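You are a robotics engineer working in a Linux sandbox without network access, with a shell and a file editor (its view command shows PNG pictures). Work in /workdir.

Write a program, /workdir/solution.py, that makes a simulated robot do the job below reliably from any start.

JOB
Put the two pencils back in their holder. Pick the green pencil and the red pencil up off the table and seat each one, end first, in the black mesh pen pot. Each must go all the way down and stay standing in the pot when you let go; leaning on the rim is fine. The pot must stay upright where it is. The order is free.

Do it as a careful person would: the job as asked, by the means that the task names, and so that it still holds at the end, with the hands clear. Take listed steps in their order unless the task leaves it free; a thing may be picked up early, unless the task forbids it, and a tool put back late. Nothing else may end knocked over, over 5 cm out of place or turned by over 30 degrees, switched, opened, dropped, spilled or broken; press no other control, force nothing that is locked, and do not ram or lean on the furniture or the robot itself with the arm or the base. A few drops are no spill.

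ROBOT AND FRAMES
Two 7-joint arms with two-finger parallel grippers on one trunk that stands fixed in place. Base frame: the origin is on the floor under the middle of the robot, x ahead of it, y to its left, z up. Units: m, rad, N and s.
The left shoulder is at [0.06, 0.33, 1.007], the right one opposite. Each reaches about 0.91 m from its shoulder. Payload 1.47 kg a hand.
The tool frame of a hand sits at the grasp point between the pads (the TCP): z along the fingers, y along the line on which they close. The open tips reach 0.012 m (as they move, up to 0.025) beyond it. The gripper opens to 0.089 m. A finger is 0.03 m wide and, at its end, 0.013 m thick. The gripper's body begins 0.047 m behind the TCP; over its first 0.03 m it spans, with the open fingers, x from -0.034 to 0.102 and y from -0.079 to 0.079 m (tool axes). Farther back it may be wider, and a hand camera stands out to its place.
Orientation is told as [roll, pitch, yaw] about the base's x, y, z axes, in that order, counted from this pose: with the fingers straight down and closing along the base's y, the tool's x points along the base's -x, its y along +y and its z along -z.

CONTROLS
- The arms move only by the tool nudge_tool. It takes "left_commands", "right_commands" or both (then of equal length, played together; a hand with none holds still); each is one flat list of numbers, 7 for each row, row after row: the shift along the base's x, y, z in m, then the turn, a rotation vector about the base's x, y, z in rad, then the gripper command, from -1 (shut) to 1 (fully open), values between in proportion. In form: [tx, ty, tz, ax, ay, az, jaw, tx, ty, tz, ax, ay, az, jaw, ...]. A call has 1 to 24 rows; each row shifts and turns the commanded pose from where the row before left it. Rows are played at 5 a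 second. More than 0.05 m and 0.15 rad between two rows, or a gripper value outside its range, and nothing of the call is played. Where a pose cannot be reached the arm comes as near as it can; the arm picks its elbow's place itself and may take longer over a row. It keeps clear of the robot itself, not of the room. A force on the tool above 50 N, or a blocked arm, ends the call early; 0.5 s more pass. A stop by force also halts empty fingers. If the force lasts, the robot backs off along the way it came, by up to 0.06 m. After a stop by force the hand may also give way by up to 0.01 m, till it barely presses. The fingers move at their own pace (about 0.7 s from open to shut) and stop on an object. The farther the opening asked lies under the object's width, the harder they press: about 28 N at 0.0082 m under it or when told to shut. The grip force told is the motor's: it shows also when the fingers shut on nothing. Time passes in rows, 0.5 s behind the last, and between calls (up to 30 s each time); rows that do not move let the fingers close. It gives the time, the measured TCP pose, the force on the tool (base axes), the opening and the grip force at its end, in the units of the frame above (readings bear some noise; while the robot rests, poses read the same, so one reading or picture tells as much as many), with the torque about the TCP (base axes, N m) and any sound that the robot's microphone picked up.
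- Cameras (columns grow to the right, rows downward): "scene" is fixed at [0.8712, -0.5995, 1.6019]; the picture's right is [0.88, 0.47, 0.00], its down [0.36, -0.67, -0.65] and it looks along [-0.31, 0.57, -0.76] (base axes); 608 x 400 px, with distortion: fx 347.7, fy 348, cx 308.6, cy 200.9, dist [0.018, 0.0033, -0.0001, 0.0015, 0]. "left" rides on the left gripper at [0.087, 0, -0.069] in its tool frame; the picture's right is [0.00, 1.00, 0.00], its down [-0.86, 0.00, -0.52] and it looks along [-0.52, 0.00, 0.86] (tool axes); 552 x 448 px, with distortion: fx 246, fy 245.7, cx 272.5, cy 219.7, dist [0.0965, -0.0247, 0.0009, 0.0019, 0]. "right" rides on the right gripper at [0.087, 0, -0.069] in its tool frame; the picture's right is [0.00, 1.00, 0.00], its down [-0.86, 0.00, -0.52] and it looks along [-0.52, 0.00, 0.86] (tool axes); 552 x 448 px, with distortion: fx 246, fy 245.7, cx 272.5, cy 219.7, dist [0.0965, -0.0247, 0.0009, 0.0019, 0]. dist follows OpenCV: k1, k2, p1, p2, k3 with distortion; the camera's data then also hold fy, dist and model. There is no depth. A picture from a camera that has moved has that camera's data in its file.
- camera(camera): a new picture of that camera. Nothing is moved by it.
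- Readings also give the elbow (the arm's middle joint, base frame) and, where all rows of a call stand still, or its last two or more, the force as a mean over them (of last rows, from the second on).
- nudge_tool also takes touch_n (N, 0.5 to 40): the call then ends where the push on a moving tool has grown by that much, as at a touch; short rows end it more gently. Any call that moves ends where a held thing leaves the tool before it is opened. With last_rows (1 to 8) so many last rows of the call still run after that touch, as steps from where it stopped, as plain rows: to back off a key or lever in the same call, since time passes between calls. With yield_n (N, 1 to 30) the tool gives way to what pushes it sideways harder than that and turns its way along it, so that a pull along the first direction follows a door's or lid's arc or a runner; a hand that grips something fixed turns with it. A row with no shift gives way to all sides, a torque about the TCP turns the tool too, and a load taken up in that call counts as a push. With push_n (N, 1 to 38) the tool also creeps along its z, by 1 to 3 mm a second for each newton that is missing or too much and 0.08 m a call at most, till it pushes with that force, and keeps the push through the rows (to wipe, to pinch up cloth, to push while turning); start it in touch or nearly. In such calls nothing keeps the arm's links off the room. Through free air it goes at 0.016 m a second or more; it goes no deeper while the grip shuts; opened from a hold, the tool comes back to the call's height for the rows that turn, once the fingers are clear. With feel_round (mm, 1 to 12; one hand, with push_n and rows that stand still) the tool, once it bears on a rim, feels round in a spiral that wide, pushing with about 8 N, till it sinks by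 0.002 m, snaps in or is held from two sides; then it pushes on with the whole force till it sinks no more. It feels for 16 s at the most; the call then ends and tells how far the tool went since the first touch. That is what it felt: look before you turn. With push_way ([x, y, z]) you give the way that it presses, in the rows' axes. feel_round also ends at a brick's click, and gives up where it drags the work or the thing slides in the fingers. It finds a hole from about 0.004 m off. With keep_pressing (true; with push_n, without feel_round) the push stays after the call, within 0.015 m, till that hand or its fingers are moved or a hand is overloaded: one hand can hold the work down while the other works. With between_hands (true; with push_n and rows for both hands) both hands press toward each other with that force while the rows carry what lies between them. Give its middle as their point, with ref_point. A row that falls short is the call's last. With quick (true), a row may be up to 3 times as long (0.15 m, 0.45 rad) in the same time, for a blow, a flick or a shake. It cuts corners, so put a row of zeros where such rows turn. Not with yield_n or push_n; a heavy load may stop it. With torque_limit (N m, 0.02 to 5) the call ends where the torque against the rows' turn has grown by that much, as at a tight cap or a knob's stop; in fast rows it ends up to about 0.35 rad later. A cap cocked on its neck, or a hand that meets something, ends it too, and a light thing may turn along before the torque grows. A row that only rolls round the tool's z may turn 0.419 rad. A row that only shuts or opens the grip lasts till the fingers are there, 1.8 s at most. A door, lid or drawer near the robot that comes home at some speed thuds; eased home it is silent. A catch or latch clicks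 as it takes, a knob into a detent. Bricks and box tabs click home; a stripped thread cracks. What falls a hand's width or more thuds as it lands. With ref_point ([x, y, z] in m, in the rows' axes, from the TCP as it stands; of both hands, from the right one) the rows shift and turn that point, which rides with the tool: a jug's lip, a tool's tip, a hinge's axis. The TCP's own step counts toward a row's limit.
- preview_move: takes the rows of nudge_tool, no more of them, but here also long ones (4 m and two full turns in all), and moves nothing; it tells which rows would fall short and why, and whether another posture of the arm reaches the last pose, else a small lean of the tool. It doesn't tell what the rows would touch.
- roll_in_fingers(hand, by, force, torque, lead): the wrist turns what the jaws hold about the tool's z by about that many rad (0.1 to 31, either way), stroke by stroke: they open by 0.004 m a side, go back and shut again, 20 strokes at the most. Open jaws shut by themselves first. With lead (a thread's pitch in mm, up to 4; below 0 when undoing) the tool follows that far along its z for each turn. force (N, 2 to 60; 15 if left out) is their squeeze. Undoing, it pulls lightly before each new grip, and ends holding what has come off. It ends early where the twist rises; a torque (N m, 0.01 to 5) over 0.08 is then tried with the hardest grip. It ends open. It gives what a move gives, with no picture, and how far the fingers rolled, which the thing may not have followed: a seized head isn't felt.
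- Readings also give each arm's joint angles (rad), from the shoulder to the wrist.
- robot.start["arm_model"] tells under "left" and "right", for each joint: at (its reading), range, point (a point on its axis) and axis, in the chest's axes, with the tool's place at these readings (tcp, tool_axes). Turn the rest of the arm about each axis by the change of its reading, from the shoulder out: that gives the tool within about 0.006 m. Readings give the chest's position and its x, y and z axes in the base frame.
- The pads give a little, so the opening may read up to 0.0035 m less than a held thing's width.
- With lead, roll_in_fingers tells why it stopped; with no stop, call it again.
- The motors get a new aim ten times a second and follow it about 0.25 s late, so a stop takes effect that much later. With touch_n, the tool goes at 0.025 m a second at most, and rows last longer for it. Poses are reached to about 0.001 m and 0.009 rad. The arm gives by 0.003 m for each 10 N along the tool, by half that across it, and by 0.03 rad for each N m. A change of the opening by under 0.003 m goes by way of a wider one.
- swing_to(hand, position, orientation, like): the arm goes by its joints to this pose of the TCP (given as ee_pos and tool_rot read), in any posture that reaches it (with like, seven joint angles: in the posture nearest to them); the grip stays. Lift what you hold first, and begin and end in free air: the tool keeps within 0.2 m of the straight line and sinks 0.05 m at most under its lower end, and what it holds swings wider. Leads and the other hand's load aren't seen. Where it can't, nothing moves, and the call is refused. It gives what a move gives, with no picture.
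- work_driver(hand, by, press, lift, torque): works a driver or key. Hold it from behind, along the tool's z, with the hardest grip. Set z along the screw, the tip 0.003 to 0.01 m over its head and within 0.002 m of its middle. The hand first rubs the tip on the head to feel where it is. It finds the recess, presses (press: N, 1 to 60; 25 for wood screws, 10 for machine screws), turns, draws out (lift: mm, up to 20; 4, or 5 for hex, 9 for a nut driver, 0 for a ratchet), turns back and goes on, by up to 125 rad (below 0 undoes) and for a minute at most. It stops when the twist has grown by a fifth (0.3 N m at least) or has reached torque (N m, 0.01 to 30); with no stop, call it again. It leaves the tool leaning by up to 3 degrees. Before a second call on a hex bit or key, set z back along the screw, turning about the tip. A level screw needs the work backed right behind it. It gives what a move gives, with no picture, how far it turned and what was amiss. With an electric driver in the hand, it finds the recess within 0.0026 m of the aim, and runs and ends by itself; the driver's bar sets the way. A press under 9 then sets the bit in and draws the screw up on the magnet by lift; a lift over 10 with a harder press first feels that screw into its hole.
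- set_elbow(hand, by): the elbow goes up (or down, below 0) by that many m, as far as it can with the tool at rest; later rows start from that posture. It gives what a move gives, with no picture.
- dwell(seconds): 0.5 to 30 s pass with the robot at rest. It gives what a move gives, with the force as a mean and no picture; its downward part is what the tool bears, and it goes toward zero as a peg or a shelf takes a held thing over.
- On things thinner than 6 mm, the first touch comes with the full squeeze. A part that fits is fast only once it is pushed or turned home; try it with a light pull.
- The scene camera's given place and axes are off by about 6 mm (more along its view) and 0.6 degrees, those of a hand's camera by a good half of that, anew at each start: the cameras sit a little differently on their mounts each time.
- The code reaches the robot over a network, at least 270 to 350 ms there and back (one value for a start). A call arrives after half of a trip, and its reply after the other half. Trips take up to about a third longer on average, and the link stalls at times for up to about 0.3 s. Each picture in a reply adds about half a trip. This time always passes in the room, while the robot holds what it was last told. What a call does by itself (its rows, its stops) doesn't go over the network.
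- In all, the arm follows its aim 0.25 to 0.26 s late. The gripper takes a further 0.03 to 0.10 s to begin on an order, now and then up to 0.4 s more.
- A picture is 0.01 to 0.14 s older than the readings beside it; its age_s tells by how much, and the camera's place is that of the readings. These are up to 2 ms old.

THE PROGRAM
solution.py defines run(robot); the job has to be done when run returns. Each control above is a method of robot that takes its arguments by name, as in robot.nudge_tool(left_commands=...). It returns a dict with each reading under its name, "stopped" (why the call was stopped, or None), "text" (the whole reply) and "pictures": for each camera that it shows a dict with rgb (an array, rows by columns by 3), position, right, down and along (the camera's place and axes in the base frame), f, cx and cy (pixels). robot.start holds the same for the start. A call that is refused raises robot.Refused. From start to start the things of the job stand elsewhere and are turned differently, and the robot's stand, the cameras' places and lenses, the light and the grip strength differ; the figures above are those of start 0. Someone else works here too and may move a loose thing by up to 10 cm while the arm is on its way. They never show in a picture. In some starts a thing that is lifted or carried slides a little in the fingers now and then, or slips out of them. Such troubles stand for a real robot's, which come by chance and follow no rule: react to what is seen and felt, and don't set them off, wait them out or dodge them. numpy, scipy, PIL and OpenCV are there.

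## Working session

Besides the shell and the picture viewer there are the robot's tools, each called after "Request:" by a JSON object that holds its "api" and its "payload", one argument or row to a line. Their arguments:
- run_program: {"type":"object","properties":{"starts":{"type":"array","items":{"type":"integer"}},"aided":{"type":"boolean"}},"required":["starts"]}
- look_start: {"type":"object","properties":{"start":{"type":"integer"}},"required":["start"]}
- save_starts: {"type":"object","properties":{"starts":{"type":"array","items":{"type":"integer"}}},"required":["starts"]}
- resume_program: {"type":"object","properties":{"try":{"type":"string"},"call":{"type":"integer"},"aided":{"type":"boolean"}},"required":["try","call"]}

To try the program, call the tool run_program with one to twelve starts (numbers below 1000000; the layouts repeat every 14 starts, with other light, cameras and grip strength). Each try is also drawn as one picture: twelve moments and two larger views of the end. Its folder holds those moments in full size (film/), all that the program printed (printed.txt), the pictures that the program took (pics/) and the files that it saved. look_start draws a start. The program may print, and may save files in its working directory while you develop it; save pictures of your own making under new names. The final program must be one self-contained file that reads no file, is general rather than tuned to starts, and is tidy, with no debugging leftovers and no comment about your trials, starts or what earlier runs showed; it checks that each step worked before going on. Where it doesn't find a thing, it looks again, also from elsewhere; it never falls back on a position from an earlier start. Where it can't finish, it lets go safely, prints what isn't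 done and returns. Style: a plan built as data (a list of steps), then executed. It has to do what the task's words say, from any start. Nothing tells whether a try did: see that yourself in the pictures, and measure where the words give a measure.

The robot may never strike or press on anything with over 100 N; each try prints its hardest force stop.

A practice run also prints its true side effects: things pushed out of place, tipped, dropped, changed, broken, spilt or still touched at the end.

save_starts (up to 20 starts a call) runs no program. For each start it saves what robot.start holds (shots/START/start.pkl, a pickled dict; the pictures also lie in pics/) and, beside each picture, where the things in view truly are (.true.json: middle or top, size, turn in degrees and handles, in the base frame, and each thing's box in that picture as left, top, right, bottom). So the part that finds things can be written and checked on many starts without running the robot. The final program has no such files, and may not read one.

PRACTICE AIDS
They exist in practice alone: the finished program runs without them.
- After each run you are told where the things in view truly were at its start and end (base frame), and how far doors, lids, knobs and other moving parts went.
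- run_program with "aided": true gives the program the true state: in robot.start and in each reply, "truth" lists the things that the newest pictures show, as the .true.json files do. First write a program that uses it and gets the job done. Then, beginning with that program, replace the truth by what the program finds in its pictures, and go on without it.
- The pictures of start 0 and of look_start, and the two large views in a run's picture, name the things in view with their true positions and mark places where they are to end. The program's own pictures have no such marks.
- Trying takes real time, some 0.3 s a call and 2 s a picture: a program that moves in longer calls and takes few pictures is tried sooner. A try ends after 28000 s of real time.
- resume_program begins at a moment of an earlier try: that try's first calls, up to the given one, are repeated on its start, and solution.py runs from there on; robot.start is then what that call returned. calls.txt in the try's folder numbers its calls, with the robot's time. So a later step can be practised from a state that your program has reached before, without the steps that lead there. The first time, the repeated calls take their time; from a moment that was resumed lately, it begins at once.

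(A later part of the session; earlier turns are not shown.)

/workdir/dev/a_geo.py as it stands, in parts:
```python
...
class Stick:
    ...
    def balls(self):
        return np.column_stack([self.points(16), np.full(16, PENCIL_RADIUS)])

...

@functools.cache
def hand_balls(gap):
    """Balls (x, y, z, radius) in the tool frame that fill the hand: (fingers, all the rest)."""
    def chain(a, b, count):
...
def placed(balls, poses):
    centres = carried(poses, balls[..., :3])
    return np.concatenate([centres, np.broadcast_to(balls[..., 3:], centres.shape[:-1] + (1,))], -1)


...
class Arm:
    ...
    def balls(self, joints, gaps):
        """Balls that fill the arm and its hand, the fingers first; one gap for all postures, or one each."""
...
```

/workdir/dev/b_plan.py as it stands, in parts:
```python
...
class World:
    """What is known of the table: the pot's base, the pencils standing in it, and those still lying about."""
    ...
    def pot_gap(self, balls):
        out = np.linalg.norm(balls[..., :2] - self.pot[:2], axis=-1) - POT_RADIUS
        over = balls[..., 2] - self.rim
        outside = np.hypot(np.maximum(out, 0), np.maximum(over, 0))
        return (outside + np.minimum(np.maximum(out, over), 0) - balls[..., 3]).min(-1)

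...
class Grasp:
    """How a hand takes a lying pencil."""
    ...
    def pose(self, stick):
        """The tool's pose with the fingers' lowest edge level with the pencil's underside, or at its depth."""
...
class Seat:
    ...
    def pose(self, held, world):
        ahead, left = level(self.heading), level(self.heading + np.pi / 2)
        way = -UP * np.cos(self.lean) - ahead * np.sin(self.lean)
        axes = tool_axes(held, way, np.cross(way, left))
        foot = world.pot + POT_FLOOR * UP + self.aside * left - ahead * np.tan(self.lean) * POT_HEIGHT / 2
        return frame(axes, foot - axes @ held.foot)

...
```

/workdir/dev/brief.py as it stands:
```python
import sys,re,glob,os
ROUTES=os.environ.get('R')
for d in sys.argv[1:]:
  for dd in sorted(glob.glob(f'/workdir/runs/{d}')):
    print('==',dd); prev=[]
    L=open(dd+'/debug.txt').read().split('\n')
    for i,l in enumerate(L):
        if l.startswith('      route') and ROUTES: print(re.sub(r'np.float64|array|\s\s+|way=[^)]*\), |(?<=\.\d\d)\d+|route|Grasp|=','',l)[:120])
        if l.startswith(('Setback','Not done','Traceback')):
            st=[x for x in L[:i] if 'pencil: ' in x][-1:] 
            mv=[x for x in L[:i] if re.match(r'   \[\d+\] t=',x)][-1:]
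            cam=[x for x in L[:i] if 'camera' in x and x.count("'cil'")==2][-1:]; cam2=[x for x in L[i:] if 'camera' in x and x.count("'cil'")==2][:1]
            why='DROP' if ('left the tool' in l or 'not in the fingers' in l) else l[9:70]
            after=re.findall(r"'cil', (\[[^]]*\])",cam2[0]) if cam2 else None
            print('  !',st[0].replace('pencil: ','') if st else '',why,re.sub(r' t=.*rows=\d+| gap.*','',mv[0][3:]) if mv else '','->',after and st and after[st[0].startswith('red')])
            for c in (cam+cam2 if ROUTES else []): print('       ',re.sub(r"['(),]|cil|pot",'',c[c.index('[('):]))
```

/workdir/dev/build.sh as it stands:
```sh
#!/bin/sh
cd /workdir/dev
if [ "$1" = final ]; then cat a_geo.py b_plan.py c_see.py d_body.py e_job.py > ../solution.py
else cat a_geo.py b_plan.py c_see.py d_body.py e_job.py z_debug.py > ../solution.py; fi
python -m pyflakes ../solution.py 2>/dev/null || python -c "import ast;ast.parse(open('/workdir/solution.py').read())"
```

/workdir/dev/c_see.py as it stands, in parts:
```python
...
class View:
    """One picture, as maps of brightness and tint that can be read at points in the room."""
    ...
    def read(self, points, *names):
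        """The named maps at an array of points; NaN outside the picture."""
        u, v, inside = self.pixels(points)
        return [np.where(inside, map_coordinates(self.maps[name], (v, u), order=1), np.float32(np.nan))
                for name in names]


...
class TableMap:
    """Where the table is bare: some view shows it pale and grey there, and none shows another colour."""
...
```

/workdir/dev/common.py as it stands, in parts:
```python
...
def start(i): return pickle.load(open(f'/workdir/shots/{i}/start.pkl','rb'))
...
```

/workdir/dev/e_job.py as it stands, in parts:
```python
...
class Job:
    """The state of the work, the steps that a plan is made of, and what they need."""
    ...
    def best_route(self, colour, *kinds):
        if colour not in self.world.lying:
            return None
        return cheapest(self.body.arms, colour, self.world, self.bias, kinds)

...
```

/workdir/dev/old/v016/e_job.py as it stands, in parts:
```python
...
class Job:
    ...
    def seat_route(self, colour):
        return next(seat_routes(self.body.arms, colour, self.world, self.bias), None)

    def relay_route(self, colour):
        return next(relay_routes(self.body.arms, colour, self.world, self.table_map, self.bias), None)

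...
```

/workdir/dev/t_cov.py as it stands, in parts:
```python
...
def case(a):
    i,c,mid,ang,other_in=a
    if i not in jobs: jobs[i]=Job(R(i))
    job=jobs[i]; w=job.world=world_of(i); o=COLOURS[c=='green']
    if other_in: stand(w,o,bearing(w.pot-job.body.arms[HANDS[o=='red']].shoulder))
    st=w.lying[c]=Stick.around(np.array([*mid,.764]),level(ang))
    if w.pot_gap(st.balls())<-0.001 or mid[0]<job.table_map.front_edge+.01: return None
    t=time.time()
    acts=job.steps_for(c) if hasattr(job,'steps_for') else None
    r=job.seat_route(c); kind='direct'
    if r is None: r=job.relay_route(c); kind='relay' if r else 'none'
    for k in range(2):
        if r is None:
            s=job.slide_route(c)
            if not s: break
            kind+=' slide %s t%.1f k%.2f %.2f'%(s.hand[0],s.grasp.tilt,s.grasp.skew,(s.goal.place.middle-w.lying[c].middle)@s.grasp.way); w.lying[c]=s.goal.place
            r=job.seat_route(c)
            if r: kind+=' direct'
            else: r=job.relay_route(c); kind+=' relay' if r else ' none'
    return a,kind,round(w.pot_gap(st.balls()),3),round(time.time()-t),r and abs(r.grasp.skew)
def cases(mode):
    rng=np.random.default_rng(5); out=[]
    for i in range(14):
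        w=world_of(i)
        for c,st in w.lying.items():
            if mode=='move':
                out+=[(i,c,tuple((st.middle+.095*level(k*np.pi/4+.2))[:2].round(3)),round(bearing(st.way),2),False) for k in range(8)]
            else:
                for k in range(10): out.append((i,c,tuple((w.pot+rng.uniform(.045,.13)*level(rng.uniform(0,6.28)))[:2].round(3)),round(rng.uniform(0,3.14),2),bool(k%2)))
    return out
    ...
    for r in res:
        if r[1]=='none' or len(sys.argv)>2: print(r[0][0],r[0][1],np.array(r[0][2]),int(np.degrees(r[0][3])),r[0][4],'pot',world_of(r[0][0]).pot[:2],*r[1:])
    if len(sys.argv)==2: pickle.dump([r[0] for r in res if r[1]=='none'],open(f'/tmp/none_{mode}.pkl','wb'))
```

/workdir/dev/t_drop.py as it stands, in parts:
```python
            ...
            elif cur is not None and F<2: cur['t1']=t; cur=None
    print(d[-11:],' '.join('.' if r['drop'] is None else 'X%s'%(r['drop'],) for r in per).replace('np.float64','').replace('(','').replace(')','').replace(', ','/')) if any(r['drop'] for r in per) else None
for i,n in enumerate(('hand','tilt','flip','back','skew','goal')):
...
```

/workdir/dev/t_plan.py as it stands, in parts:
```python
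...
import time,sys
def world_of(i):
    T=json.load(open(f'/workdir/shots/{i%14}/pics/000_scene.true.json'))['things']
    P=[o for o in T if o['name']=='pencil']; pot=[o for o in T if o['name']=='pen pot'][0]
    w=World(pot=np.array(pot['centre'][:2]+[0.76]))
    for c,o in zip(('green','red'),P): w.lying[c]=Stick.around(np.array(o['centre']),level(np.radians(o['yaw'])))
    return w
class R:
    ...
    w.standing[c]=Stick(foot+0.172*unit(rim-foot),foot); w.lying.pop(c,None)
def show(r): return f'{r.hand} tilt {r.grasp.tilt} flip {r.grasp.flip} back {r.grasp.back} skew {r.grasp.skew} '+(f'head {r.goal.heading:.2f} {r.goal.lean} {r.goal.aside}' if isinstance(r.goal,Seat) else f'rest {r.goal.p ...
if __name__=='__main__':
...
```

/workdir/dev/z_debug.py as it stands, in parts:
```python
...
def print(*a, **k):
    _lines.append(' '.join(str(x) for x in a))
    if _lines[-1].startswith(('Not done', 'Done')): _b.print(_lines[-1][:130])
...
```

```bash
cd /workdir/dev; paste ../runs/018_start56/res.txt ../runs/018_start58/res.txt | sed 's/at \[[^]]*\]//g; s/dz 0.0//g'; python - <<'EOF'
s=open('t_plan.py').read()
s=s.replace("w=World(pot=np.array(pot['centre'][:2]+[0.76]))","w=World(table_map_of(i%14),pot=np.array(pot['centre'][:2]+[0.76]))")
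s=s.replace("def world_of(i):","@functools.cache\ndef table_map_of(i): return TableMap([View(*e) for e in start(i)['pictures'].items()],.76)\ndef world_of(i):")
s=s.replace("r=job.seat_route(c)\n        if r is None:\n            r=job.relay_route(c)\n            if r is None: print(i,c,'NONE'); continue\n","r=job.best_route(c,seat_routes,relay_routes,slide_routes)\n        if r is None: print(i,c,'NONE'); continue\n        if isinstance(r.goal,Rest):\n")
s=s.replace("r=job.seat_route(c)","r=job.best_route(c,seat_routes)").replace("return f'{r.hand} tilt","return f'cost {r.cost:.1f} {r.hand} tilt")
open('t_plan.py','w').write(s)
s=open('t_cov.py').read()
a=s.index("    acts=job"); b=s.index("def cases")
s=s[:a].replace("job.table_map","w.table_map")+'''    kind=[]; info=[]
    for k in range(4):
        r=job.best_route(c,seat_routes,relay_routes,slide_routes)
        if r is None: kind.append('none'); break
        kind.append('slide' if isinstance(r.grasp,Press) else 'relay' if isinstance(r.goal,Rest) else 'seat'); info.append((round(float(r.cost),1),r.grasp.tilt,r.grasp.skew))
        if kind[-1]=='seat': break
        w.lying[c]=r.goal.place
    return a,' '.join(kind),round(w.pot_gap(st.balls()),3),round(time.time()-t),info
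'''+s[b:]
s=s.replace("if r[1]=='none' or len","if 'seat' not in r[1] or max(i[0] for i in r[4])>7 or len").replace("if r[1]=='none']","if 'seat' not in r[1]]")
open('t_cov.py','w').write(s)
EOF
time python t_plan.py
```

```text
0.5 0.33 calls 7 gap 6.7 z0 0.1  turned 0.35 	0.5 0.33 calls 7 gap 0.0 z0 -0.0  turned -0.05 
unreachable	0.5 0.33 calls 7 gap 7.0 z0 1.1  turned 0.28 
unreachable	0.5 0.33 calls 7 gap 6.4 z0 0.6  turned 0.33 
0.5 0.66 calls 7 gap 6.8 z0 -0.0  turned 0.65 	0.5 0.66 calls 10 gap 6.7 z0 -0.1  turned 0.63 
0.5 0.66 calls 10 gap 7.2 z0 0.9  turned 0.59 	0.5 0.66 calls 7 gap 7.5 z0 1.1  turned 0.59 
0.5 0.66 calls 7 gap 7.1 z0 0.9  turned 0.59 	0.5 0.66 calls 8 gap 7.0 z0 0.3  turned 0.66 
0.7 0.66 calls 14 gap 7.1 z0 -0.2  turned 0.65 	0.7 0.66 calls 7 gap 6.7 z0 0.6  turned 0.65 
0.7 0.66 calls 10 gap 6.6 z0 0.0  turned 0.65 	0.7 0.66 calls 7 gap 7.7 z0 0.8  turned 0.59 
0.7 0.66 calls 10 gap 7.5 z0 0.1  turned 0.63 	0.7 0.66 calls 7 gap 6.4 z0 1.0  turned 0.66 
0.9 0.66 calls 7 gap 0.3 z0 7.2  turned -0.00 	0.9 0.66 calls 7 gap 0.1 z0 7.0  turned 0.00 
0.9 0.66 calls 7 gap 0.0 z0 7.3  turned -0.00 	0.9 0.66 calls 7 gap 0.1 z0 6.8  turned 0.00 
0.9 0.66 calls 7 gap 0.3 z0 7.3  turned -0.00 	0.9 0.66 calls 7 gap 0.0 z0 7.1  turned 0.00 
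1.1 0.66 calls 7 gap 0.0 z0 32.7  turned -0.00 	1.1 0.66 calls 7 gap 0.1 z0 31.9  turned 0.00 
1.1 0.66 calls 7 gap 0.1 z0 32.5  turned -0.00 	1.1 0.66 calls 7 gap 0.0 z0 32.3  turned 0.00 
1.1 0.66 calls 7 gap 0.0 z0 33.0  turned -0.00 	1.1 0.66 calls 7 gap 0.0 z0 32.6  turned 0.00 
the fingers felt no table	the fingers felt no table
0.5 1.0 calls 190 gap 64.0 z0 14.9  turned -0.00 	0.5 1.0 calls 204 gap 64.2 z0 40.8  turned 0.00 
the fingers felt no table	the fingers felt no table
0.5 1.0 calls 199 gap 64.0 z0 33.0  turned -0.00 	0.5 1.0 calls 213 gap 64.1 z0 30.6  turned 0.00 
the fingers felt no table	the fingers felt no table
0.5 1.0 calls 207 gap 63.8 z0 7.7  turned -0.00 	0.5 1.0 calls 222 gap 64.1 z0 33.1  turned 0.00 
the fingers felt no table	the fingers felt no table
0.7 1.0 calls 216 gap 64.1 z0 17.6  turned -0.00 	0.7 1.0 calls 230 gap 63.9 z0 32.4  turned 0.00 
the fingers felt no table	the fingers felt no table
0.7 1.0 calls 224 gap 64.0 z0 33.3  turned -0.00 	0.7 1.0 calls 239 gap 64.0 z0 24.3  turned 0.00 
the fingers felt no table	the fingers felt no table
0.7 1.0 calls 233 gap 64.1 z0 -1.3  turned -0.00 	0.7 1.0 calls 248 gap 64.0 z0 25.0  turned 0.00 
0.9 1.0 calls 16 gap 0.0 z0 7.0  turned 0.24 	the fingers felt no table
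0.9 1.0 calls 7 gap 0.0 z0 7.0  turned 0.00 	0.9 1.0 calls 256 gap 64.0 z0 30.5  turned 0.00 
0.9 1.0 calls 7 gap 0.0 z0 6.9  turned 0.00 	the fingers felt no table
	0.9 1.0 calls 265 gap 64.0 z0 32.2  turned 0.00 
	the fingers felt no table
	0.9 1.0 calls 274 gap 64.1 z0 30.6  turned 0.00 
0 green cost 0.3 left tilt 0.2 flip -1 back 0.04 skew 0.0 head -0.41 0.25 0.0 1.3s [ 0.59 -0.13  1.04]
0 red cost 0.1 right tilt 0.2 flip -1 back 0.04 skew 0.0 head -0.33 0.2 0.016 2.1s [0.66 0.27 1.04]
1 green cost 0.0 left tilt 0.0 flip -1 back 0.04 skew 0.0 head -0.22 0.25 0.0 1.0s [ 0.68 -0.03  1.04]
1 red cost 0.0 right tilt 0.0 flip -1 back 0.04 skew 0.0 head -0.20 0.1 -0.016 1.9s [0.69 0.4  1.04]
2 green cost 1.1 left tilt 0.5 flip 1 back 0.04 skew 0.0 head -1.35 0.25 0.0 1.0s [ 0.47 -0.03  1.04]
2 red cost 0.4 right tilt 0.35 flip -1 back 0.04 skew 0.0 head 1.40 0.1 -0.016 3.0s [0.47 0.06 1.04]
3 red cost 0.5 right tilt 0.0 flip 1 back 0.04 skew 0.0 head 0.33 0.25 0.0 1.3s [ 0.71 -0.05  1.04]
3 green RELAY cost 3.3 left tilt 0.2 flip 1 back 0.04 skew 0.0 rest [ 0.72 -0.07] -0.8 11.6s
3 green cost 0.0 right tilt 0.0 flip -1 back 0.04 skew 0.0 head 0.11 0.1 0.016 12.4s [0.74 0.16 1.04]
4 green cost 0.0 left tilt 0.0 flip -1 back 0.04 skew 0.0 head -0.53 0.25 0.0 1.3s [ 0.52 -0.19  1.04]
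4 red cost 0.0 right tilt 0.0 flip -1 back 0.04 skew 0.0 head -0.36 0.2 0.016 1.9s [0.69 0.2  1.04]
5 green cost 1.4 left tilt 0.35 flip -1 back 0.027 skew 0.0 head -1.43 0.25 0.0 1.3s [ 0.47 -0.08  1.04]
5 red cost 0.0 left tilt 0.0 flip -1 back 0.04 skew 0.0 head -1.43 0.2 0.016 2.3s [ 0.46 -0.23  1.07]
6 red cost 0.0 right tilt 0.0 flip -1 back 0.04 skew 0.0 head 0.21 0.25 0.0 1.0s [0.72 0.03 1.04]
6 green cost 0.4 left tilt 0.2 flip -1 back 0.04 skew 0.0 head -0.14 0.1 0.016 3.3s [ 0.72 -0.47  1.  ]
7 red cost 0.2 right tilt 0.2 flip -1 back 0.04 skew 0.0 head 0.39 0.25 0.0 1.3s [0.58 0.11 1.04]
7 green cost 1.9 left tilt 0.7 flip 1 back 0.04 skew 0.0 head 0.30 0.2 0.016 1.9s [ 0.65 -0.29  1.04]
8 green cost 0.1 left tilt 0.2 flip -1 back 0.04 skew 0.0 head -0.27 0.25 0.0 1.2s [ 0.73 -0.08  1.04]
8 red cost 0.0 right tilt 0.0 flip -1 back 0.04 skew 0.0 head -0.09 0.2 -0.016 2.8s [0.73 0.34 1.04]
9 green cost 0.0 left tilt 0.0 flip -1 back 0.04 skew 0.0 head -0.51 0.25 0.0 1.0s [ 0.56 -0.2   1.04]
9 red cost 0.0 right tilt 0.0 flip -1 back 0.04 skew 0.0 head -0.41 0.2 0.016 2.1s [0.68 0.2  1.04]
10 red cost 0.0 right tilt 0.0 flip -1 back 0.04 skew 0.0 head 0.21 0.25 0.0 1.1s [0.76 0.03 1.04]
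10 green RELAY cost 3.5 left tilt 0.35 flip 1 back 0.04 skew 0.0 rest [ 0.69 -0.07] -1.6 9.5s
10 green cost 0.0 right tilt 0.0 flip -1 back 0.04 skew 0.0 head 0.21 0.1 0.016 10.7s [0.79 0.15 1.  ]
11 red cost 0.0 right tilt 0.0 flip -1 back 0.04 skew 0.0 head 0.28 0.25 0.0 1.3s [0.66 0.06 1.04]
11 green cost 0.4 right tilt 0.2 flip -1 back 0.04 skew 0.0 head 0.28 0.1 0.016 2.6s [0.63 0.26 1.04]
12 green cost 0.0 left tilt 0.0 flip -1 back 0.04 skew 0.0 head -0.43 0.25 0.0 1.3s [ 0.69 -0.19  1.04]
12 red cost 0.0 right tilt 0.0 flip -1 back 0.04 skew 0.0 head -0.43 0.2 0.016 3.4s [0.73 0.33 1.  ]
13 red cost 0.0 right tilt 0.0 flip -1 back 0.04 skew 0.0 head 0.16 0.25 0.0 1.2s [ 0.67 -0.02  1.04]
13 green cost 0.0 left tilt 0.0 flip -1 back 0.04 skew 0.0 head -0.02 0.1 0.016 3.6s [ 0.67 -0.42  1.04]
real	1m22.394s
user	1m20.970s
sys	0m0.713s
```

```bash
cd /workdir/dev; python - <<'EOF'
from t_plan import *
w=world_of(0); st=w.lying['red']; arm=Job(R(0)).body.arms['right']
for tilt in (0.5,0.7,0.9,1.1):
    for flip in (-1,1):
        g=Grasp(st.way,tilt,flip,.04,0,0); b=placed(hand_balls(.03)[1],g.pose(st)); print(tilt,flip,round((b[:,2]-b[:,3]).min()-.76,3),end=' | ')
EOF
./build.sh; (python t_cov.py move > /tmp/cov_move 2>&1 &)
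```

```text
0.5 -1 0.034 | 0.5 1 0.042 | 0.7 -1 0.01 | 0.7 1 0.038 | 0.9 -1 -0.015 | 0.9 1 0.027 | 1.1 -1 -0.041 | 1.1 1 0.004 | 
```

Request:
{"api": "run_program", "payload": {
  "starts": [77,78,79,80,81,82,83,84,85,86,87,88],
  "aided": true
}}

```text
start 77: the program ran to its end; ended at 196 s after 77 calls; force stops 0; side effects: none; picture: runs/019_start77/film.png
truly, at the start (base frame, m): pencil middle [0.828, 0.205, 0.764], turned 54.0 degrees; pen pot middle [0.677, -0.076, 0.809], turned 87.0 degrees; pencil middle [0.816, -0.319, 0.764], turned 133.0 degrees
truly, at the end (base frame, m): pencil middle [0.698, -0.079, 0.839], turned -169.0 degrees; pen pot middle [0.677, -0.076, 0.809], turned 87.0 degrees; pencil middle [0.691, -0.068, 0.835], turned 28.0 degrees
truly, parts that move: punch pliers handle turns from 0 (shut) to 19 (open) degrees: -0 at the start, -0 to -0 on the way, -0 at the end; finished flipbook cover turns from 0 (shut) to 160 (open) degrees: -0 at the start, -0 to -0 on the way, -0 at the end; finished flipbook flap turns from -8 (shut) to 150 (open) degrees: -0 at the start, -0 to -0 on the way, -0 at the end; closure flap turns from 0 (shut) to 178 (open) degrees: 163 at the start, 163 to 163 on the way, 163 at the end; white flipbook page turns from 0 (shut) to 125 (open) degrees: -0 at the start, -0 to -0 on the way, -0 at the end; corner rounder lever turns from 0 (shut) to 16 (open) degrees: -0 at the start, -0 to -0 on the way, -0 at the end; corner rounder punch slides from 0 (shut) to 7 (open) mm: -0 at the start, -0 to -0 on the way, -0 at the end
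Done: both pencils stand in the pot.

start 78: the program ran to its end; ended at 204 s after 85 calls; force stops 0; side effects: none; picture: runs/019_start78/film.png
truly, at the start (base frame, m): pencil middle [0.634, 0.236, 0.764], turned -35.0 degrees; pen pot middle [0.78, 0.13, 0.809], turned 24.0 degrees; pencil middle [0.673, -0.357, 0.764], turned -143.0 degrees
truly, at the end (base frame, m): pencil middle [0.797, 0.13, 0.835], turned 163.0 degrees; pen pot middle [0.78, 0.13, 0.809], turned 24.0 degrees; pencil middle [0.791, 0.117, 0.835], turned 158.0 degrees
truly, parts that move: corner rounder lever turns from 0 (shut) to 16 (open) degrees: -0 at the start, -0 to -0 on the way, -0 at the end; corner rounder punch slides from 0 (shut) to 7 (open) mm: -0 at the start, -0 to -0 on the way, -0 at the end; punch pliers handle turns from 0 (shut) to 19 (open) degrees: -0 at the start, -0 to -0 on the way, -0 at the end; closure flap turns from 0 (shut) to 178 (open) degrees: 163 at the start, 163 to 163 on the way, 163 at the end; finished flipbook cover turns from 0 (shut) to 160 (open) degrees: -0 at the start, -0 to -0 on the way, -0 at the end; finished flipbook flap turns from -8 (shut) to 150 (open) degrees: -0 at the start, -0 to -0 on the way, -0 at the end
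Done: both pencils stand in the pot.

start 79: the program ran to its end; ended at 196 s after 82 calls; force stops 0; side effects: none; picture: runs/019_start79/film.png
truly, at the start (base frame, m): pencil middle [0.605, 0.185, 0.764], turned -101.0 degrees; pen pot middle [0.68, -0.018, 0.809], turned -154.0 degrees; pencil middle [0.709, -0.446, 0.764], turned 64.0 degrees
truly, at the end (base frame, m): pencil middle [0.693, -0.025, 0.835], turned 147.0 degrees; pen pot middle [0.68, -0.018, 0.809], turned -154.0 degrees; pencil middle [0.689, -0.034, 0.836], turned 151.0 degrees
truly, parts that move: corner rounder lever turns from 0 (shut) to 16 (open) degrees: -0 at the start, -0 to -0 on the way, -0 at the end; finished flipbook cover turns from 0 (shut) to 160 (open) degrees: -0 at the start, -0 to -0 on the way, -0 at the end; punch pliers handle turns from 0 (shut) to 19 (open) degrees: -0 at the start, -0 to -0 on the way, -0 at the end; closure flap turns from 0 (shut) to 178 (open) degrees: 163 at the start, 163 to 163 on the way, 163 at the end
Done: both pencils stand in the pot.

start 80: the program ran to its end; ended at 279 s after 108 calls; force stops 0; side effects: none; picture: runs/019_start80/film.png
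truly, at the start (base frame, m): pencil middle [0.816, 0.239, 0.764], turned 35.0 degrees; pen pot middle [0.861, -0.162, 0.809], turned -10.0 degrees; pencil middle [0.735, -0.225, 0.764], turned -124.0 degrees
truly, at the end (base frame, m): pencil middle [0.875, -0.147, 0.837], turned 12.0 degrees; pen pot middle [0.862, -0.162, 0.809], turned -10.0 degrees; pencil middle [0.877, -0.157, 0.836], turned 17.0 degrees
truly, parts that move: corner rounder lever turns from 0 (shut) to 16 (open) degrees: -0 at the start, -0 to -0 on the way, -0 at the end; punch pliers handle turns from 0 (shut) to 19 (open) degrees: -0 at the start, -0 to -0 on the way, -0 at the end; finished flipbook cover turns from 0 (shut) to 160 (open) degrees: -0 at the start, -0 to -0 on the way, -0 at the end; finished flipbook flap turns from -8 (shut) to 150 (open) degrees: -0 at the start, -0 to -0 on the way, -0 at the end; corner rounder punch slides from 0 (shut) to 7 (open) mm: -0 at the start, -0 to -0 on the way, -0 at the end
Done: both pencils stand in the pot.

start 81: the program ran to its end; ended at 177 s after 73 calls; force stops 0; side effects: none; picture: runs/019_start81/film.png
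truly, at the start (base frame, m): pencil middle [0.69, 0.08, 0.764], turned 154.0 degrees; pen pot middle [0.687, -0.147, 0.809], turned -6.0 degrees; pencil middle [0.571, -0.121, 0.764], turned 62.0 degrees
truly, at the end (base frame, m): pencil middle [0.705, -0.147, 0.837], turned 23.0 degrees; pen pot middle [0.687, -0.147, 0.809], turned -5.0 degrees; pencil middle [0.701, -0.139, 0.835], turned -159.0 degrees
truly, parts that move: corner rounder lever turns from 0 (shut) to 16 (open) degrees: -0 at the start, -0 to -0 on the way, -0 at the end; finished flipbook cover turns from 0 (shut) to 160 (open) degrees: -0 at the start, -0 to -0 on the way, -0 at the end; punch pliers handle turns from 0 (shut) to 19 (open) degrees: -0 at the start, -0 to -0 on the way, -0 at the end; corner rounder punch slides from 0 (shut) to 7 (open) mm: -0 at the start, -0 to -0 on the way, -0 at the end; finished flipbook flap turns from -8 (shut) to 150 (open) degrees: -0 at the start, -0 to -0 on the way, -0 at the end
Done: both pencils stand in the pot.

start 82: the program ran to its end; ended at 193 s after 75 calls; force stops 0; side effects: none; picture: runs/019_start82/film.png
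truly, at the start (base frame, m): pencil middle [0.692, 0.172, 0.764], turned 132.0 degrees; pen pot middle [0.762, 0.01, 0.809], turned -37.0 degrees; pencil middle [0.781, -0.382, 0.764], turned -51.0 degrees
truly, at the end (base frame, m): pencil middle [0.773, -0.002, 0.836], turned -36.0 degrees; pen pot middle [0.762, 0.01, 0.809], turned -37.0 degrees; pencil middle [0.777, 0.004, 0.835], turned 143.0 degrees
truly, parts that move: corner rounder lever turns from 0 (shut) to 16 (open) degrees: -0 at the start, -0 to -0 on the way, -0 at the end; corner rounder punch slides from 0 (shut) to 7 (open) mm: -0 at the start, -0 to -0 on the way, -0 at the end; punch pliers handle turns from 0 (shut) to 19 (open) degrees: -0 at the start, -0 to -0 on the way, -0 at the end; closure flap turns from 0 (shut) to 178 (open) degrees: 163 at the start, 163 to 163 on the way, 163 at the end; finished flipbook cover turns from 0 (shut) to 160 (open) degrees: -0 at the start, -0 to -0 on the way, -0 at the end
Done: both pencils stand in the pot.

start 83: the program ran to its end; ended at 222 s after 90 calls; force stops 0; side effects: none; picture: runs/019_start83/film.png
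truly, at the start (base frame, m): pencil middle [0.689, 0.205, 0.764], turned -68.0 degrees; pen pot middle [0.744, -0.223, 0.809], turned 17.0 degrees; pencil middle [0.65, -0.262, 0.764], turned -91.0 degrees
truly, at the end (base frame, m): pencil middle [0.76, -0.215, 0.839], turned -14.0 degrees; pen pot middle [0.744, -0.223, 0.809], turned 17.0 degrees; pencil middle [0.76, -0.224, 0.836], turned 1.0 degrees
truly, parts that move: corner rounder lever turns from 0 (shut) to 16 (open) degrees: -0 at the start, -0 to -0 on the way, -0 at the end; punch pliers handle turns from 0 (shut) to 19 (open) degrees: -0 at the start, -0 to -0 on the way, -0 at the end; closure flap turns from 0 (shut) to 178 (open) degrees: 163 at the start, 163 to 163 on the way, 163 at the end; corner rounder punch slides from 0 (shut) to 7 (open) mm: -0 at the start, -0 to -0 on the way, -0 at the end; finished flipbook flap turns from -8 (shut) to 150 (open) degrees: -0 at the start, -0 to -0 on the way, -0 at the end; finished flipbook cover turns from 0 (shut) to 160 (open) degrees: -0 at the start, -0 to -0 on the way, -0 at the end
Done: both pencils stand in the pot.

start 84: the program ran to its end; ended at 306 s after 123 calls; force stops 0; side effects: none; picture: runs/019_start84/film.png
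truly, at the start (base frame, m): pencil middle [0.756, 0.19, 0.764], turned -33.0 degrees; pen pot middle [0.689, 0.055, 0.809], turned 91.0 degrees; pencil middle [0.815, -0.253, 0.764], turned 40.0 degrees
truly, at the end (base frame, m): pencil middle [0.702, 0.047, 0.835], turned 152.0 degrees; pen pot middle [0.689, 0.055, 0.809], turned 91.0 degrees; pencil middle [0.706, 0.053, 0.835], turned 152.0 degrees
truly, parts that move: corner rounder lever turns from 0 (shut) to 16 (open) degrees: -0 at the start, -0 to -0 on the way, -0 at the end; corner rounder punch slides from 0 (shut) to 7 (open) mm: -0 at the start, -0 to -0 on the way, -0 at the end; punch pliers handle turns from 0 (shut) to 19 (open) degrees: -0 at the start, -0 to -0 on the way, -0 at the end; finished flipbook cover turns from 0 (shut) to 160 (open) degrees: -0 at the start, -0 to -0 on the way, -0 at the end; finished flipbook flap turns from -8 (shut) to 150 (open) degrees: -0 at the start, -0 to -0 on the way, -0 at the end; closure flap turns from 0 (shut) to 178 (open) degrees: 163 at the start, 163 to 163 on the way, 163 at the end
Done: both pencils stand in the pot.

start 85: the program ran to its end; ended at 345 s after 147 calls; force stops 0; side effects: none; picture: runs/019_start85/film.png
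truly, at the start (base frame, m): pencil middle [0.551, 0.291, 0.764], turned -99.0 degrees; pen pot middle [0.699, 0.185, 0.809], turned -32.0 degrees; pencil middle [0.659, -0.175, 0.764], turned -2.0 degrees
truly, at the end (base frame, m): pencil middle [0.715, 0.188, 0.835], turned 174.0 degrees; pen pot middle [0.699, 0.185, 0.809], turned -32.0 degrees; pencil middle [0.713, 0.18, 0.835], turned 173.0 degrees
truly, parts that move: corner rounder lever turns from 0 (shut) to 16 (open) degrees: -0 at the start, -0 to -0 on the way, -0 at the end; corner rounder punch slides from 0 (shut) to 7 (open) mm: -0 at the start, -0 to -0 on the way, -0 at the end; finished flipbook cover turns from 0 (shut) to 160 (open) degrees: -0 at the start, -0 to -0 on the way, -0 at the end; punch pliers handle turns from 0 (shut) to 19 (open) degrees: -0 at the start, -0 to -0 on the way, -0 at the end; finished flipbook flap turns from -8 (shut) to 150 (open) degrees: -0 at the start, -0 to -0 on the way, -0 at the end; closure flap turns from 0 (shut) to 178 (open) degrees: 163 at the start, 163 to 163 on the way, 163 at the end
Done: both pencils stand in the pot.

start 86: the program ran to its end; ended at 783 s after 295 calls; force stops 0; side effects: none; picture: runs/019_start86/film.png
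truly, at the start (base frame, m): pencil middle [0.869, 0.117, 0.764], turned 16.0 degrees; pen pot middle [0.676, 0.02, 0.809], turned 20.0 degrees; pencil middle [0.827, -0.281, 0.764], turned -46.0 degrees
truly, at the end (base frame, m): pencil middle [0.688, 0.008, 0.836], turned -32.0 degrees; pen pot middle [0.676, 0.02, 0.809], turned 20.0 degrees; pencil middle [0.696, 0.02, 0.837], turned -33.0 degrees
truly, parts that move: corner rounder lever turns from 0 (shut) to 16 (open) degrees: -0 at the start, -0 to -0 on the way, -0 at the end; corner rounder punch slides from 0 (shut) to 7 (open) mm: -0 at the start, -0 to -0 on the way, -0 at the end; finished flipbook cover turns from 0 (shut) to 160 (open) degrees: -0 at the start, -0 to -0 on the way, -0 at the end; punch pliers handle turns from 0 (shut) to 19 (open) degrees: -0 at the start, -0 to -0 on the way, -0 at the end; closure flap turns from 0 (shut) to 178 (open) degrees: 163 at the start, 163 to 163 on the way, 163 at the end; finished flipbook flap turns from -8 (shut) to 150 (open) degrees: -0 at the start, -0 to -0 on the way, -0 at the end; white flipbook page turns from 0 (shut) to 125 (open) degrees: -0 at the start, -0 to -0 on the way, -0 at the end
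Done: both pencils stand in the pot.

start 87: the program ran to its end; ended at 259 s after 110 calls; force stops 0; side effects: none; picture: runs/019_start87/film.png
truly, at the start (base frame, m): pencil middle [0.687, 0.066, 0.764], turned -54.0 degrees; pen pot middle [0.784, -0.25, 0.809], turned 135.0 degrees; pencil middle [0.765, -0.416, 0.764], turned 94.0 degrees
truly, at the end (base frame, m): pencil middle [0.799, -0.248, 0.835], turned -172.0 degrees; pen pot middle [0.784, -0.25, 0.809], turned 135.0 degrees; pencil middle [0.796, -0.27, 0.839], turned -12.0 degrees
truly, parts that move: punch pliers handle turns from 0 (shut) to 19 (open) degrees: -0 at the start, -0 to -0 on the way, -0 at the end; closure flap turns from 0 (shut) to 178 (open) degrees: 163 at the start, 163 to 163 on the way, 163 at the end; finished flipbook flap turns from -8 (shut) to 150 (open) degrees: -0 at the start, -0 to -0 on the way, -0 at the end; finished flipbook cover turns from 0 (shut) to 160 (open) degrees: -0 at the start, -0 to -0 on the way, -0 at the end; corner rounder lever turns from 0 (shut) to 16 (open) degrees: -0 at the start, -0 to -0 on the way, -0 at the end; corner rounder punch slides from 0 (shut) to 7 (open) mm: -0 at the start, -0 to -0 on the way, -0 at the end; white flipbook page turns from 0 (shut) to 125 (open) degrees: -0 at the start, -0 to -0 on the way, -0 at the end
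Done: both pencils stand in the pot.

start 88: the program ran to its end; ended at 183 s after 79 calls; force stops 0; side effects: none; picture: runs/019_start88/film.png
truly, at the start (base frame, m): pencil middle [0.657, 0.25, 0.764], turned 74.0 degrees; pen pot middle [0.633, -0.003, 0.809], turned 16.0 degrees; pencil middle [0.678, -0.301, 0.764], turned 87.0 degrees
truly, at the end (base frame, m): pencil middle [0.65, -0.005, 0.836], turned -25.0 degrees; pen pot middle [0.633, -0.003, 0.809], turned 16.0 degrees; pencil middle [0.644, -0.015, 0.835], turned 159.0 degrees
truly, parts that move: corner rounder lever turns from 0 (shut) to 16 (open) degrees: -0 at the start, -0 to -0 on the way, -0 at the end; punch pliers handle turns from 0 (shut) to 19 (open) degrees: -0 at the start, -0 to -0 on the way, -0 at the end; closure flap turns from 0 (shut) to 178 (open) degrees: 163 at the start, 163 to 163 on the way, 163 at the end
Done: both pencils stand in the pot.
```

```bash
cd /workdir/dev; python brief.py '019_*' | cut -c1-200; cat /tmp/cov_move | cut -c1-220
```

```text
== /workdir/runs/019_start77
== /workdir/runs/019_start78
== /workdir/runs/019_start79
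== /workdir/runs/019_start80
== /workdir/runs/019_start81
== /workdir/runs/019_start82
== /workdir/runs/019_start83
  ! green take DROP [46] [0.6717, 0.2479, 0.8301] -> [0.687, 0.207, 0.764]
== /workdir/runs/019_start84
  ! green carry DROP [34] [0.7342, 0.2155, 0.9469] -> [0.785, 0.226, 0.764]
== /workdir/runs/019_start85
  ! green carry DROP [16] [0.5878, 0.2183, 0.9249] -> [0.576, 0.269, 0.764]
  ! red carry DROP [75] [0.6997, 0.0472, 1.0026] -> [0.799, -0.01, 0.764]
  ! red carry DROP [99] [0.7457, 0.0063, 0.8766] -> [0.786, 0.009, 0.764]
== /workdir/runs/019_start86
  ! green carry DROP [21] [0.8325, 0.1089, 0.8345] -> [0.863, 0.113, 0.764]
  ! green approach the chosen grasp no longer fits [33] [0.7834, 0.1016, 0.9002] -> [0.863, 0.113, 0.764]
  ! green carry DROP [58] [0.7687, 0.0665, 0.9748] -> [0.817, 0.077, 0.764]
  ! green approach the chosen grasp no longer fits [69] [0.8262, 0.1022, 0.8993] -> [0.817, 0.077, 0.764]
  ! green approach the chosen grasp no longer fits [80] [0.8325, 0.1063, 0.899] -> [0.817, 0.077, 0.764]
  ! green approach the chosen grasp no longer fits [91] [0.8274, 0.1023, 0.8983] -> [0.817, 0.077, 0.764]
  ! green approach the chosen grasp no longer fits [102] [0.827, 0.1024, 0.8985] -> [0.817, 0.077, 0.764]
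  ! green approach the way is out of reach [113] [0.8312, 0.1053, 0.8985] -> [0.817, 0.077, 0.764]
  ! green carry DROP [171] [0.7159, 0.1435, 0.9476] -> [0.734, 0.226, 0.764]
  ! red carry DROP [229] [0.7557, -0.0761, 0.9513] -> [0.789, -0.132, 0.764]
  ! red carry DROP [253] [0.7719, -0.1769, 0.8332] -> [0.788, -0.136, 0.764]
== /workdir/runs/019_start87
  ! green carry DROP [63] [0.7724, -0.235, 1.0788] -> [0.884, -0.213, 0.764]
== /workdir/runs/019_start88
move Counter({'seat': 169, 'relay seat': 17})
2 green [0.962 0.136] 16 False pot [0.676 0.02 ] seat 0.179 53 [(7.1, 0.9, -0.33)]
2 green [0.948 0.065] 16 False pot [0.676 0.02 ] seat 0.147 93 [(7.7, 0.9, -0.66)]
3 red [ 0.858 -0.397] 93 False pot [ 0.784 -0.25 ] relay seat 0.048 51 [(7.2, 0.7, 0.66), (0.0, 0.0, 0.0)]
7 green [0.921 0.224] 53 False pot [ 0.677 -0.076] seat 0.257 33 [(16.4, 0.9, -0.66)]
7 green [0.907 0.153] 53 False pot [ 0.677 -0.076] relay seat 0.196 38 [(15.5, 0.9, -0.66), (0.0, 0.0, 0.0)]
```

```bash
cd /workdir/dev; grep -n "   route\|find_again\|find_lying.*green\|Setback" ../runs/019_start86/debug.txt | sed -e 's/np.float64//; s/Rest(place.*/Rest/' | cut -c1-190 | head -70
```

```text
4:      find_lying scene green 0.94 [0.8858 0.117 ] 15
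5:      find_lying right green 0.31 [0.9606 0.3149] 22
6:      find_lying left green 0.80 [0.8647 0.1198] 16
26:      find_lying left green 0.65 [0.8579 0.1171] 16
27:      find_lying right green 0.28 [0.8655 0.1139] 16
28:      find_lying scene green 0.93 [0.8858 0.1169] 15
47:      route left Grasp(way=array([0.9635, 0.2678, 0.    ]), tilt=0.5, flip=1, back=0.04, skew=0.0, depth=0.0) Seat(heading=(-1.3497000903901029), lean=0.25, aside=0.0)
55:      find_again left green [0.8799 0.12   0.764 ] 16
62:      find_again left green [0.8801 0.1194 0.764 ] 16
72:Setback: stopped in row 1 (left hand): the held thing left the tool; the commanded pose is now the measured one
84:      find_lying left green 0.67 [0.8514 0.114 ] 16
85:      find_lying right green 0.34 [0.855  0.1094] 16
86:      find_lying scene green 0.96 [0.8798 0.1131] 16
99:      route left Grasp(way=array([0.9618, 0.2736, 0.    ]), tilt=0.35, flip=1, back=0.027, skew=0.0, depth=0.0) Seat(heading=(-1.3490381537844751), lean=0.25, aside=0.0)
108:      find_again left green [0.8745 0.1167 0.764 ] 16
109:Setback: the chosen grasp no longer fits
120:      find_lying left green 0.68 [0.8514 0.1139] 16
121:      find_lying right green 0.39 [0.8564 0.1101] 16
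122:      find_lying scene green 0.96 [0.8798 0.1131] 16
135:      route left Grasp(way=array([0.9618, 0.2738, 0.    ]), tilt=0.5, flip=1, back=0.04, skew=0.0, depth=0.0) Seat(heading=(-1.3490381537844751), lean=0.25, aside=0.0)
143:      find_again left green [0.8736 0.1163 0.764 ] 16
150:      find_again left green [0.8738 0.1155 0.764 ] 16
160:Setback: stopped in row 10 (left hand): the held thing left the tool; the commanded pose is now the measured one
172:      find_lying left green 0.79 [0.7976 0.075 ] 28
173:      find_lying right green 0.24 [0.8163 0.0763] 29
174:      find_lying scene green 0.89 [0.8325 0.078 ] 28
187:      route left Grasp(way=array([0.8792, 0.4764, 0.    ]), tilt=0.7, flip=1, back=0.14, skew=0.0, depth=0.0) Rest
195:      find_again left green [0.8259 0.0815 0.764 ] 29
196:Setback: the chosen grasp no longer fits
206:      find_lying left green 0.81 [0.7991 0.0763] 29
207:      find_lying right green 0.24 [0.8133 0.0747] 28
208:      find_lying scene green 0.89 [0.8325 0.078 ] 28
221:      route left Grasp(way=array([0.8782, 0.4783, 0.    ]), tilt=0.5, flip=1, back=0.14, skew=-0.66, depth=0.0) Rest
229:      find_again left green [0.8287 0.0784 0.764 ] 29
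230:Setback: the chosen grasp no longer fits
240:      find_lying left green 0.81 [0.7983 0.0758] 28
241:      find_lying right green 0.25 [0.8159 0.076 ] 28
242:      find_lying scene green 0.89 [0.8325 0.078 ] 28
255:      route left Grasp(way=array([0.8789, 0.477 , 0.    ]), tilt=0.7, flip=1, back=0.14, skew=0.0, depth=0.0) Rest
263:      find_again left green [0.8267 0.0821 0.764 ] 29
264:Setback: the chosen grasp no longer fits
274:      find_lying left green 0.80 [0.7975 0.0751] 29
275:      find_lying right green 0.29 [0.8177 0.077 ] 28
276:      find_lying scene green 0.89 [0.8325 0.0781] 28
289:      route left Grasp(way=array([0.8787, 0.4774, 0.    ]), tilt=0.7, flip=-1, back=0.14, skew=0.0, depth=0.0) Rest
297:      find_again left green [0.8111 0.0749 0.764 ] -152
298:Setback: the chosen grasp no longer fits
308:      find_lying left green 0.80 [0.7975 0.0752] 29
309:      find_lying right green 0.29 [0.8151 0.0755] 29
310:      find_lying scene green 0.89 [0.8316 0.0776] 28
323:      route left Grasp(way=array([0.8788, 0.4772, 0.    ]), tilt=0.5, flip=1, back=0.14, skew=-0.66, depth=0.0) Rest
331:      find_again left green [0.8288 0.0783 0.764 ] 29
332:Setback: the way is out of reach
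342:      find_lying left green 0.80 [0.7983 0.0758] 28
343:      find_lying right green 0.26 [0.8145 0.0753] 28
344:      find_lying scene green 0.89 [0.8325 0.078 ] 28
357:      route left Grasp(way=array([0.8788, 0.4771, 0.    ]), tilt=0.5, flip=-1, back=0.086, skew=-0.66, depth=0.0) Rest
365:      find_again left green [0.8154 0.0819 0.764 ] 29
372:      find_again left green [0.8152 0.0865 0.764 ] 29
404:      find_lying left green 0.94 [0.7176 0.282 ] 90
405:      find_lying right green 0.55 [0.7319 0.284 ] 90
406:      find_lying scene green 0.92 [0.7425 0.283 ] 90
419:      route left Grasp(way=array([-0.0028,  1.    ,  0.    ]), tilt=0.0, flip=-1, back=0.04, skew=0.0, depth=0.0) Seat(heading=(-0.4697000903901029), lean=0.25, aside=0.0)
427:      find_again left green [0.733 0.28  0.764] 90
434:      find_again left green [0.7325 0.279  0.764 ] 90
444:Setback: stopped in row 8 (left hand): the held thing left the tool; the commanded pose is now the measured one
456:      find_lying left green 0.77 [0.7188 0.2269] 94
457:      find_lying right green 0.56 [0.7336 0.2208] 94
458:      find_lying scene green 0.92 [0.7443 0.226 ] 94
471:      route left Grasp(way=array([ 0.0746, -0.9972, -0.    ]), tilt=0.0, flip=-1, back=0.04, skew=0.0, depth=0.0) Seat(heading=(-0.4697000903901029), lean=0.25, aside=0.0)
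```

```bash
cd /workdir/dev; cat > t_avg.py <<'EOF'
import re,glob,numpy as np
E={'best':[],'mean':[],'wmean':[],'again':[],'scene':[]}
for d in sorted(glob.glob('/workdir/runs/0*')):
    if int(d.split('/')[-1][:3]) not in (8,9,10,13,14,15,19): continue
    L=open(d+'/debug.txt').read().split('\n'); T=None; F={'green':[],'red':[]}
    def flush():
        for i,c in enumerate(F):
            if T and T[i][2]<.77:
                f=[x for x in F[c] if x[1]>.33 and np.linalg.norm(x[2]-T[i][:2])<.05]
                if len(f)>1:
                    w=np.array([x[1]*(0.36 if x[0]=='scene' else 1) for x in f]); P=np.array([x[2] for x in f])
                    E['best'].append(P[w.argmax()]-T[i][:2]); E['mean'].append(P.mean(0)-T[i][:2]); E['wmean'].append(w@P/w.sum()-T[i][:2])
                    E['scene']+=[x[2]-T[i][:2] for x in f if x[0]=='scene']
            F[c]=[]
    for l in L:
        if ' camera ' in l:
            flush(); t=re.findall(r"'cil', (\[[^]]*\])",l); T=[np.array(eval(x)) for x in t] if len(t)==2 else None
        m=re.match(r'\s+find_lying (\w+) (\w+) ([\d.]+) \[([^]]*)\]',l)
        if m: F[m[2]].append((m[1],float(m[3]),np.array(m[4].split(),float)))
        m=re.match(r'\s+find_again (\w+) (\w+) \[([^]]*)\]',l)
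        if m and T: E['again'].append(np.array(m[3].split(),float)[:2]-T[m[2]=='red'][:2])
for k,v in E.items():
    v=np.array(v); n=np.linalg.norm(v,axis=1); print(k,len(v),v.mean(0).round(4),np.percentile(n,[50,90,99,100]).round(4))
EOF
python t_avg.py
```

```text
best 289 [-0.0003 -0.0014] [0.0072 0.015  0.0226 0.0377]
mean 289 [-0.0002 -0.0014] [0.0057 0.0116 0.0175 0.0204]
wmean 289 [-0.0004 -0.0013] [0.006  0.0103 0.0174 0.0205]
again 288 [ 0.002  -0.0003] [0.0063 0.0116 0.0246 0.0286]
scene 253 [ 0.0007 -0.0021] [0.0129 0.0227 0.0277 0.0295]
```

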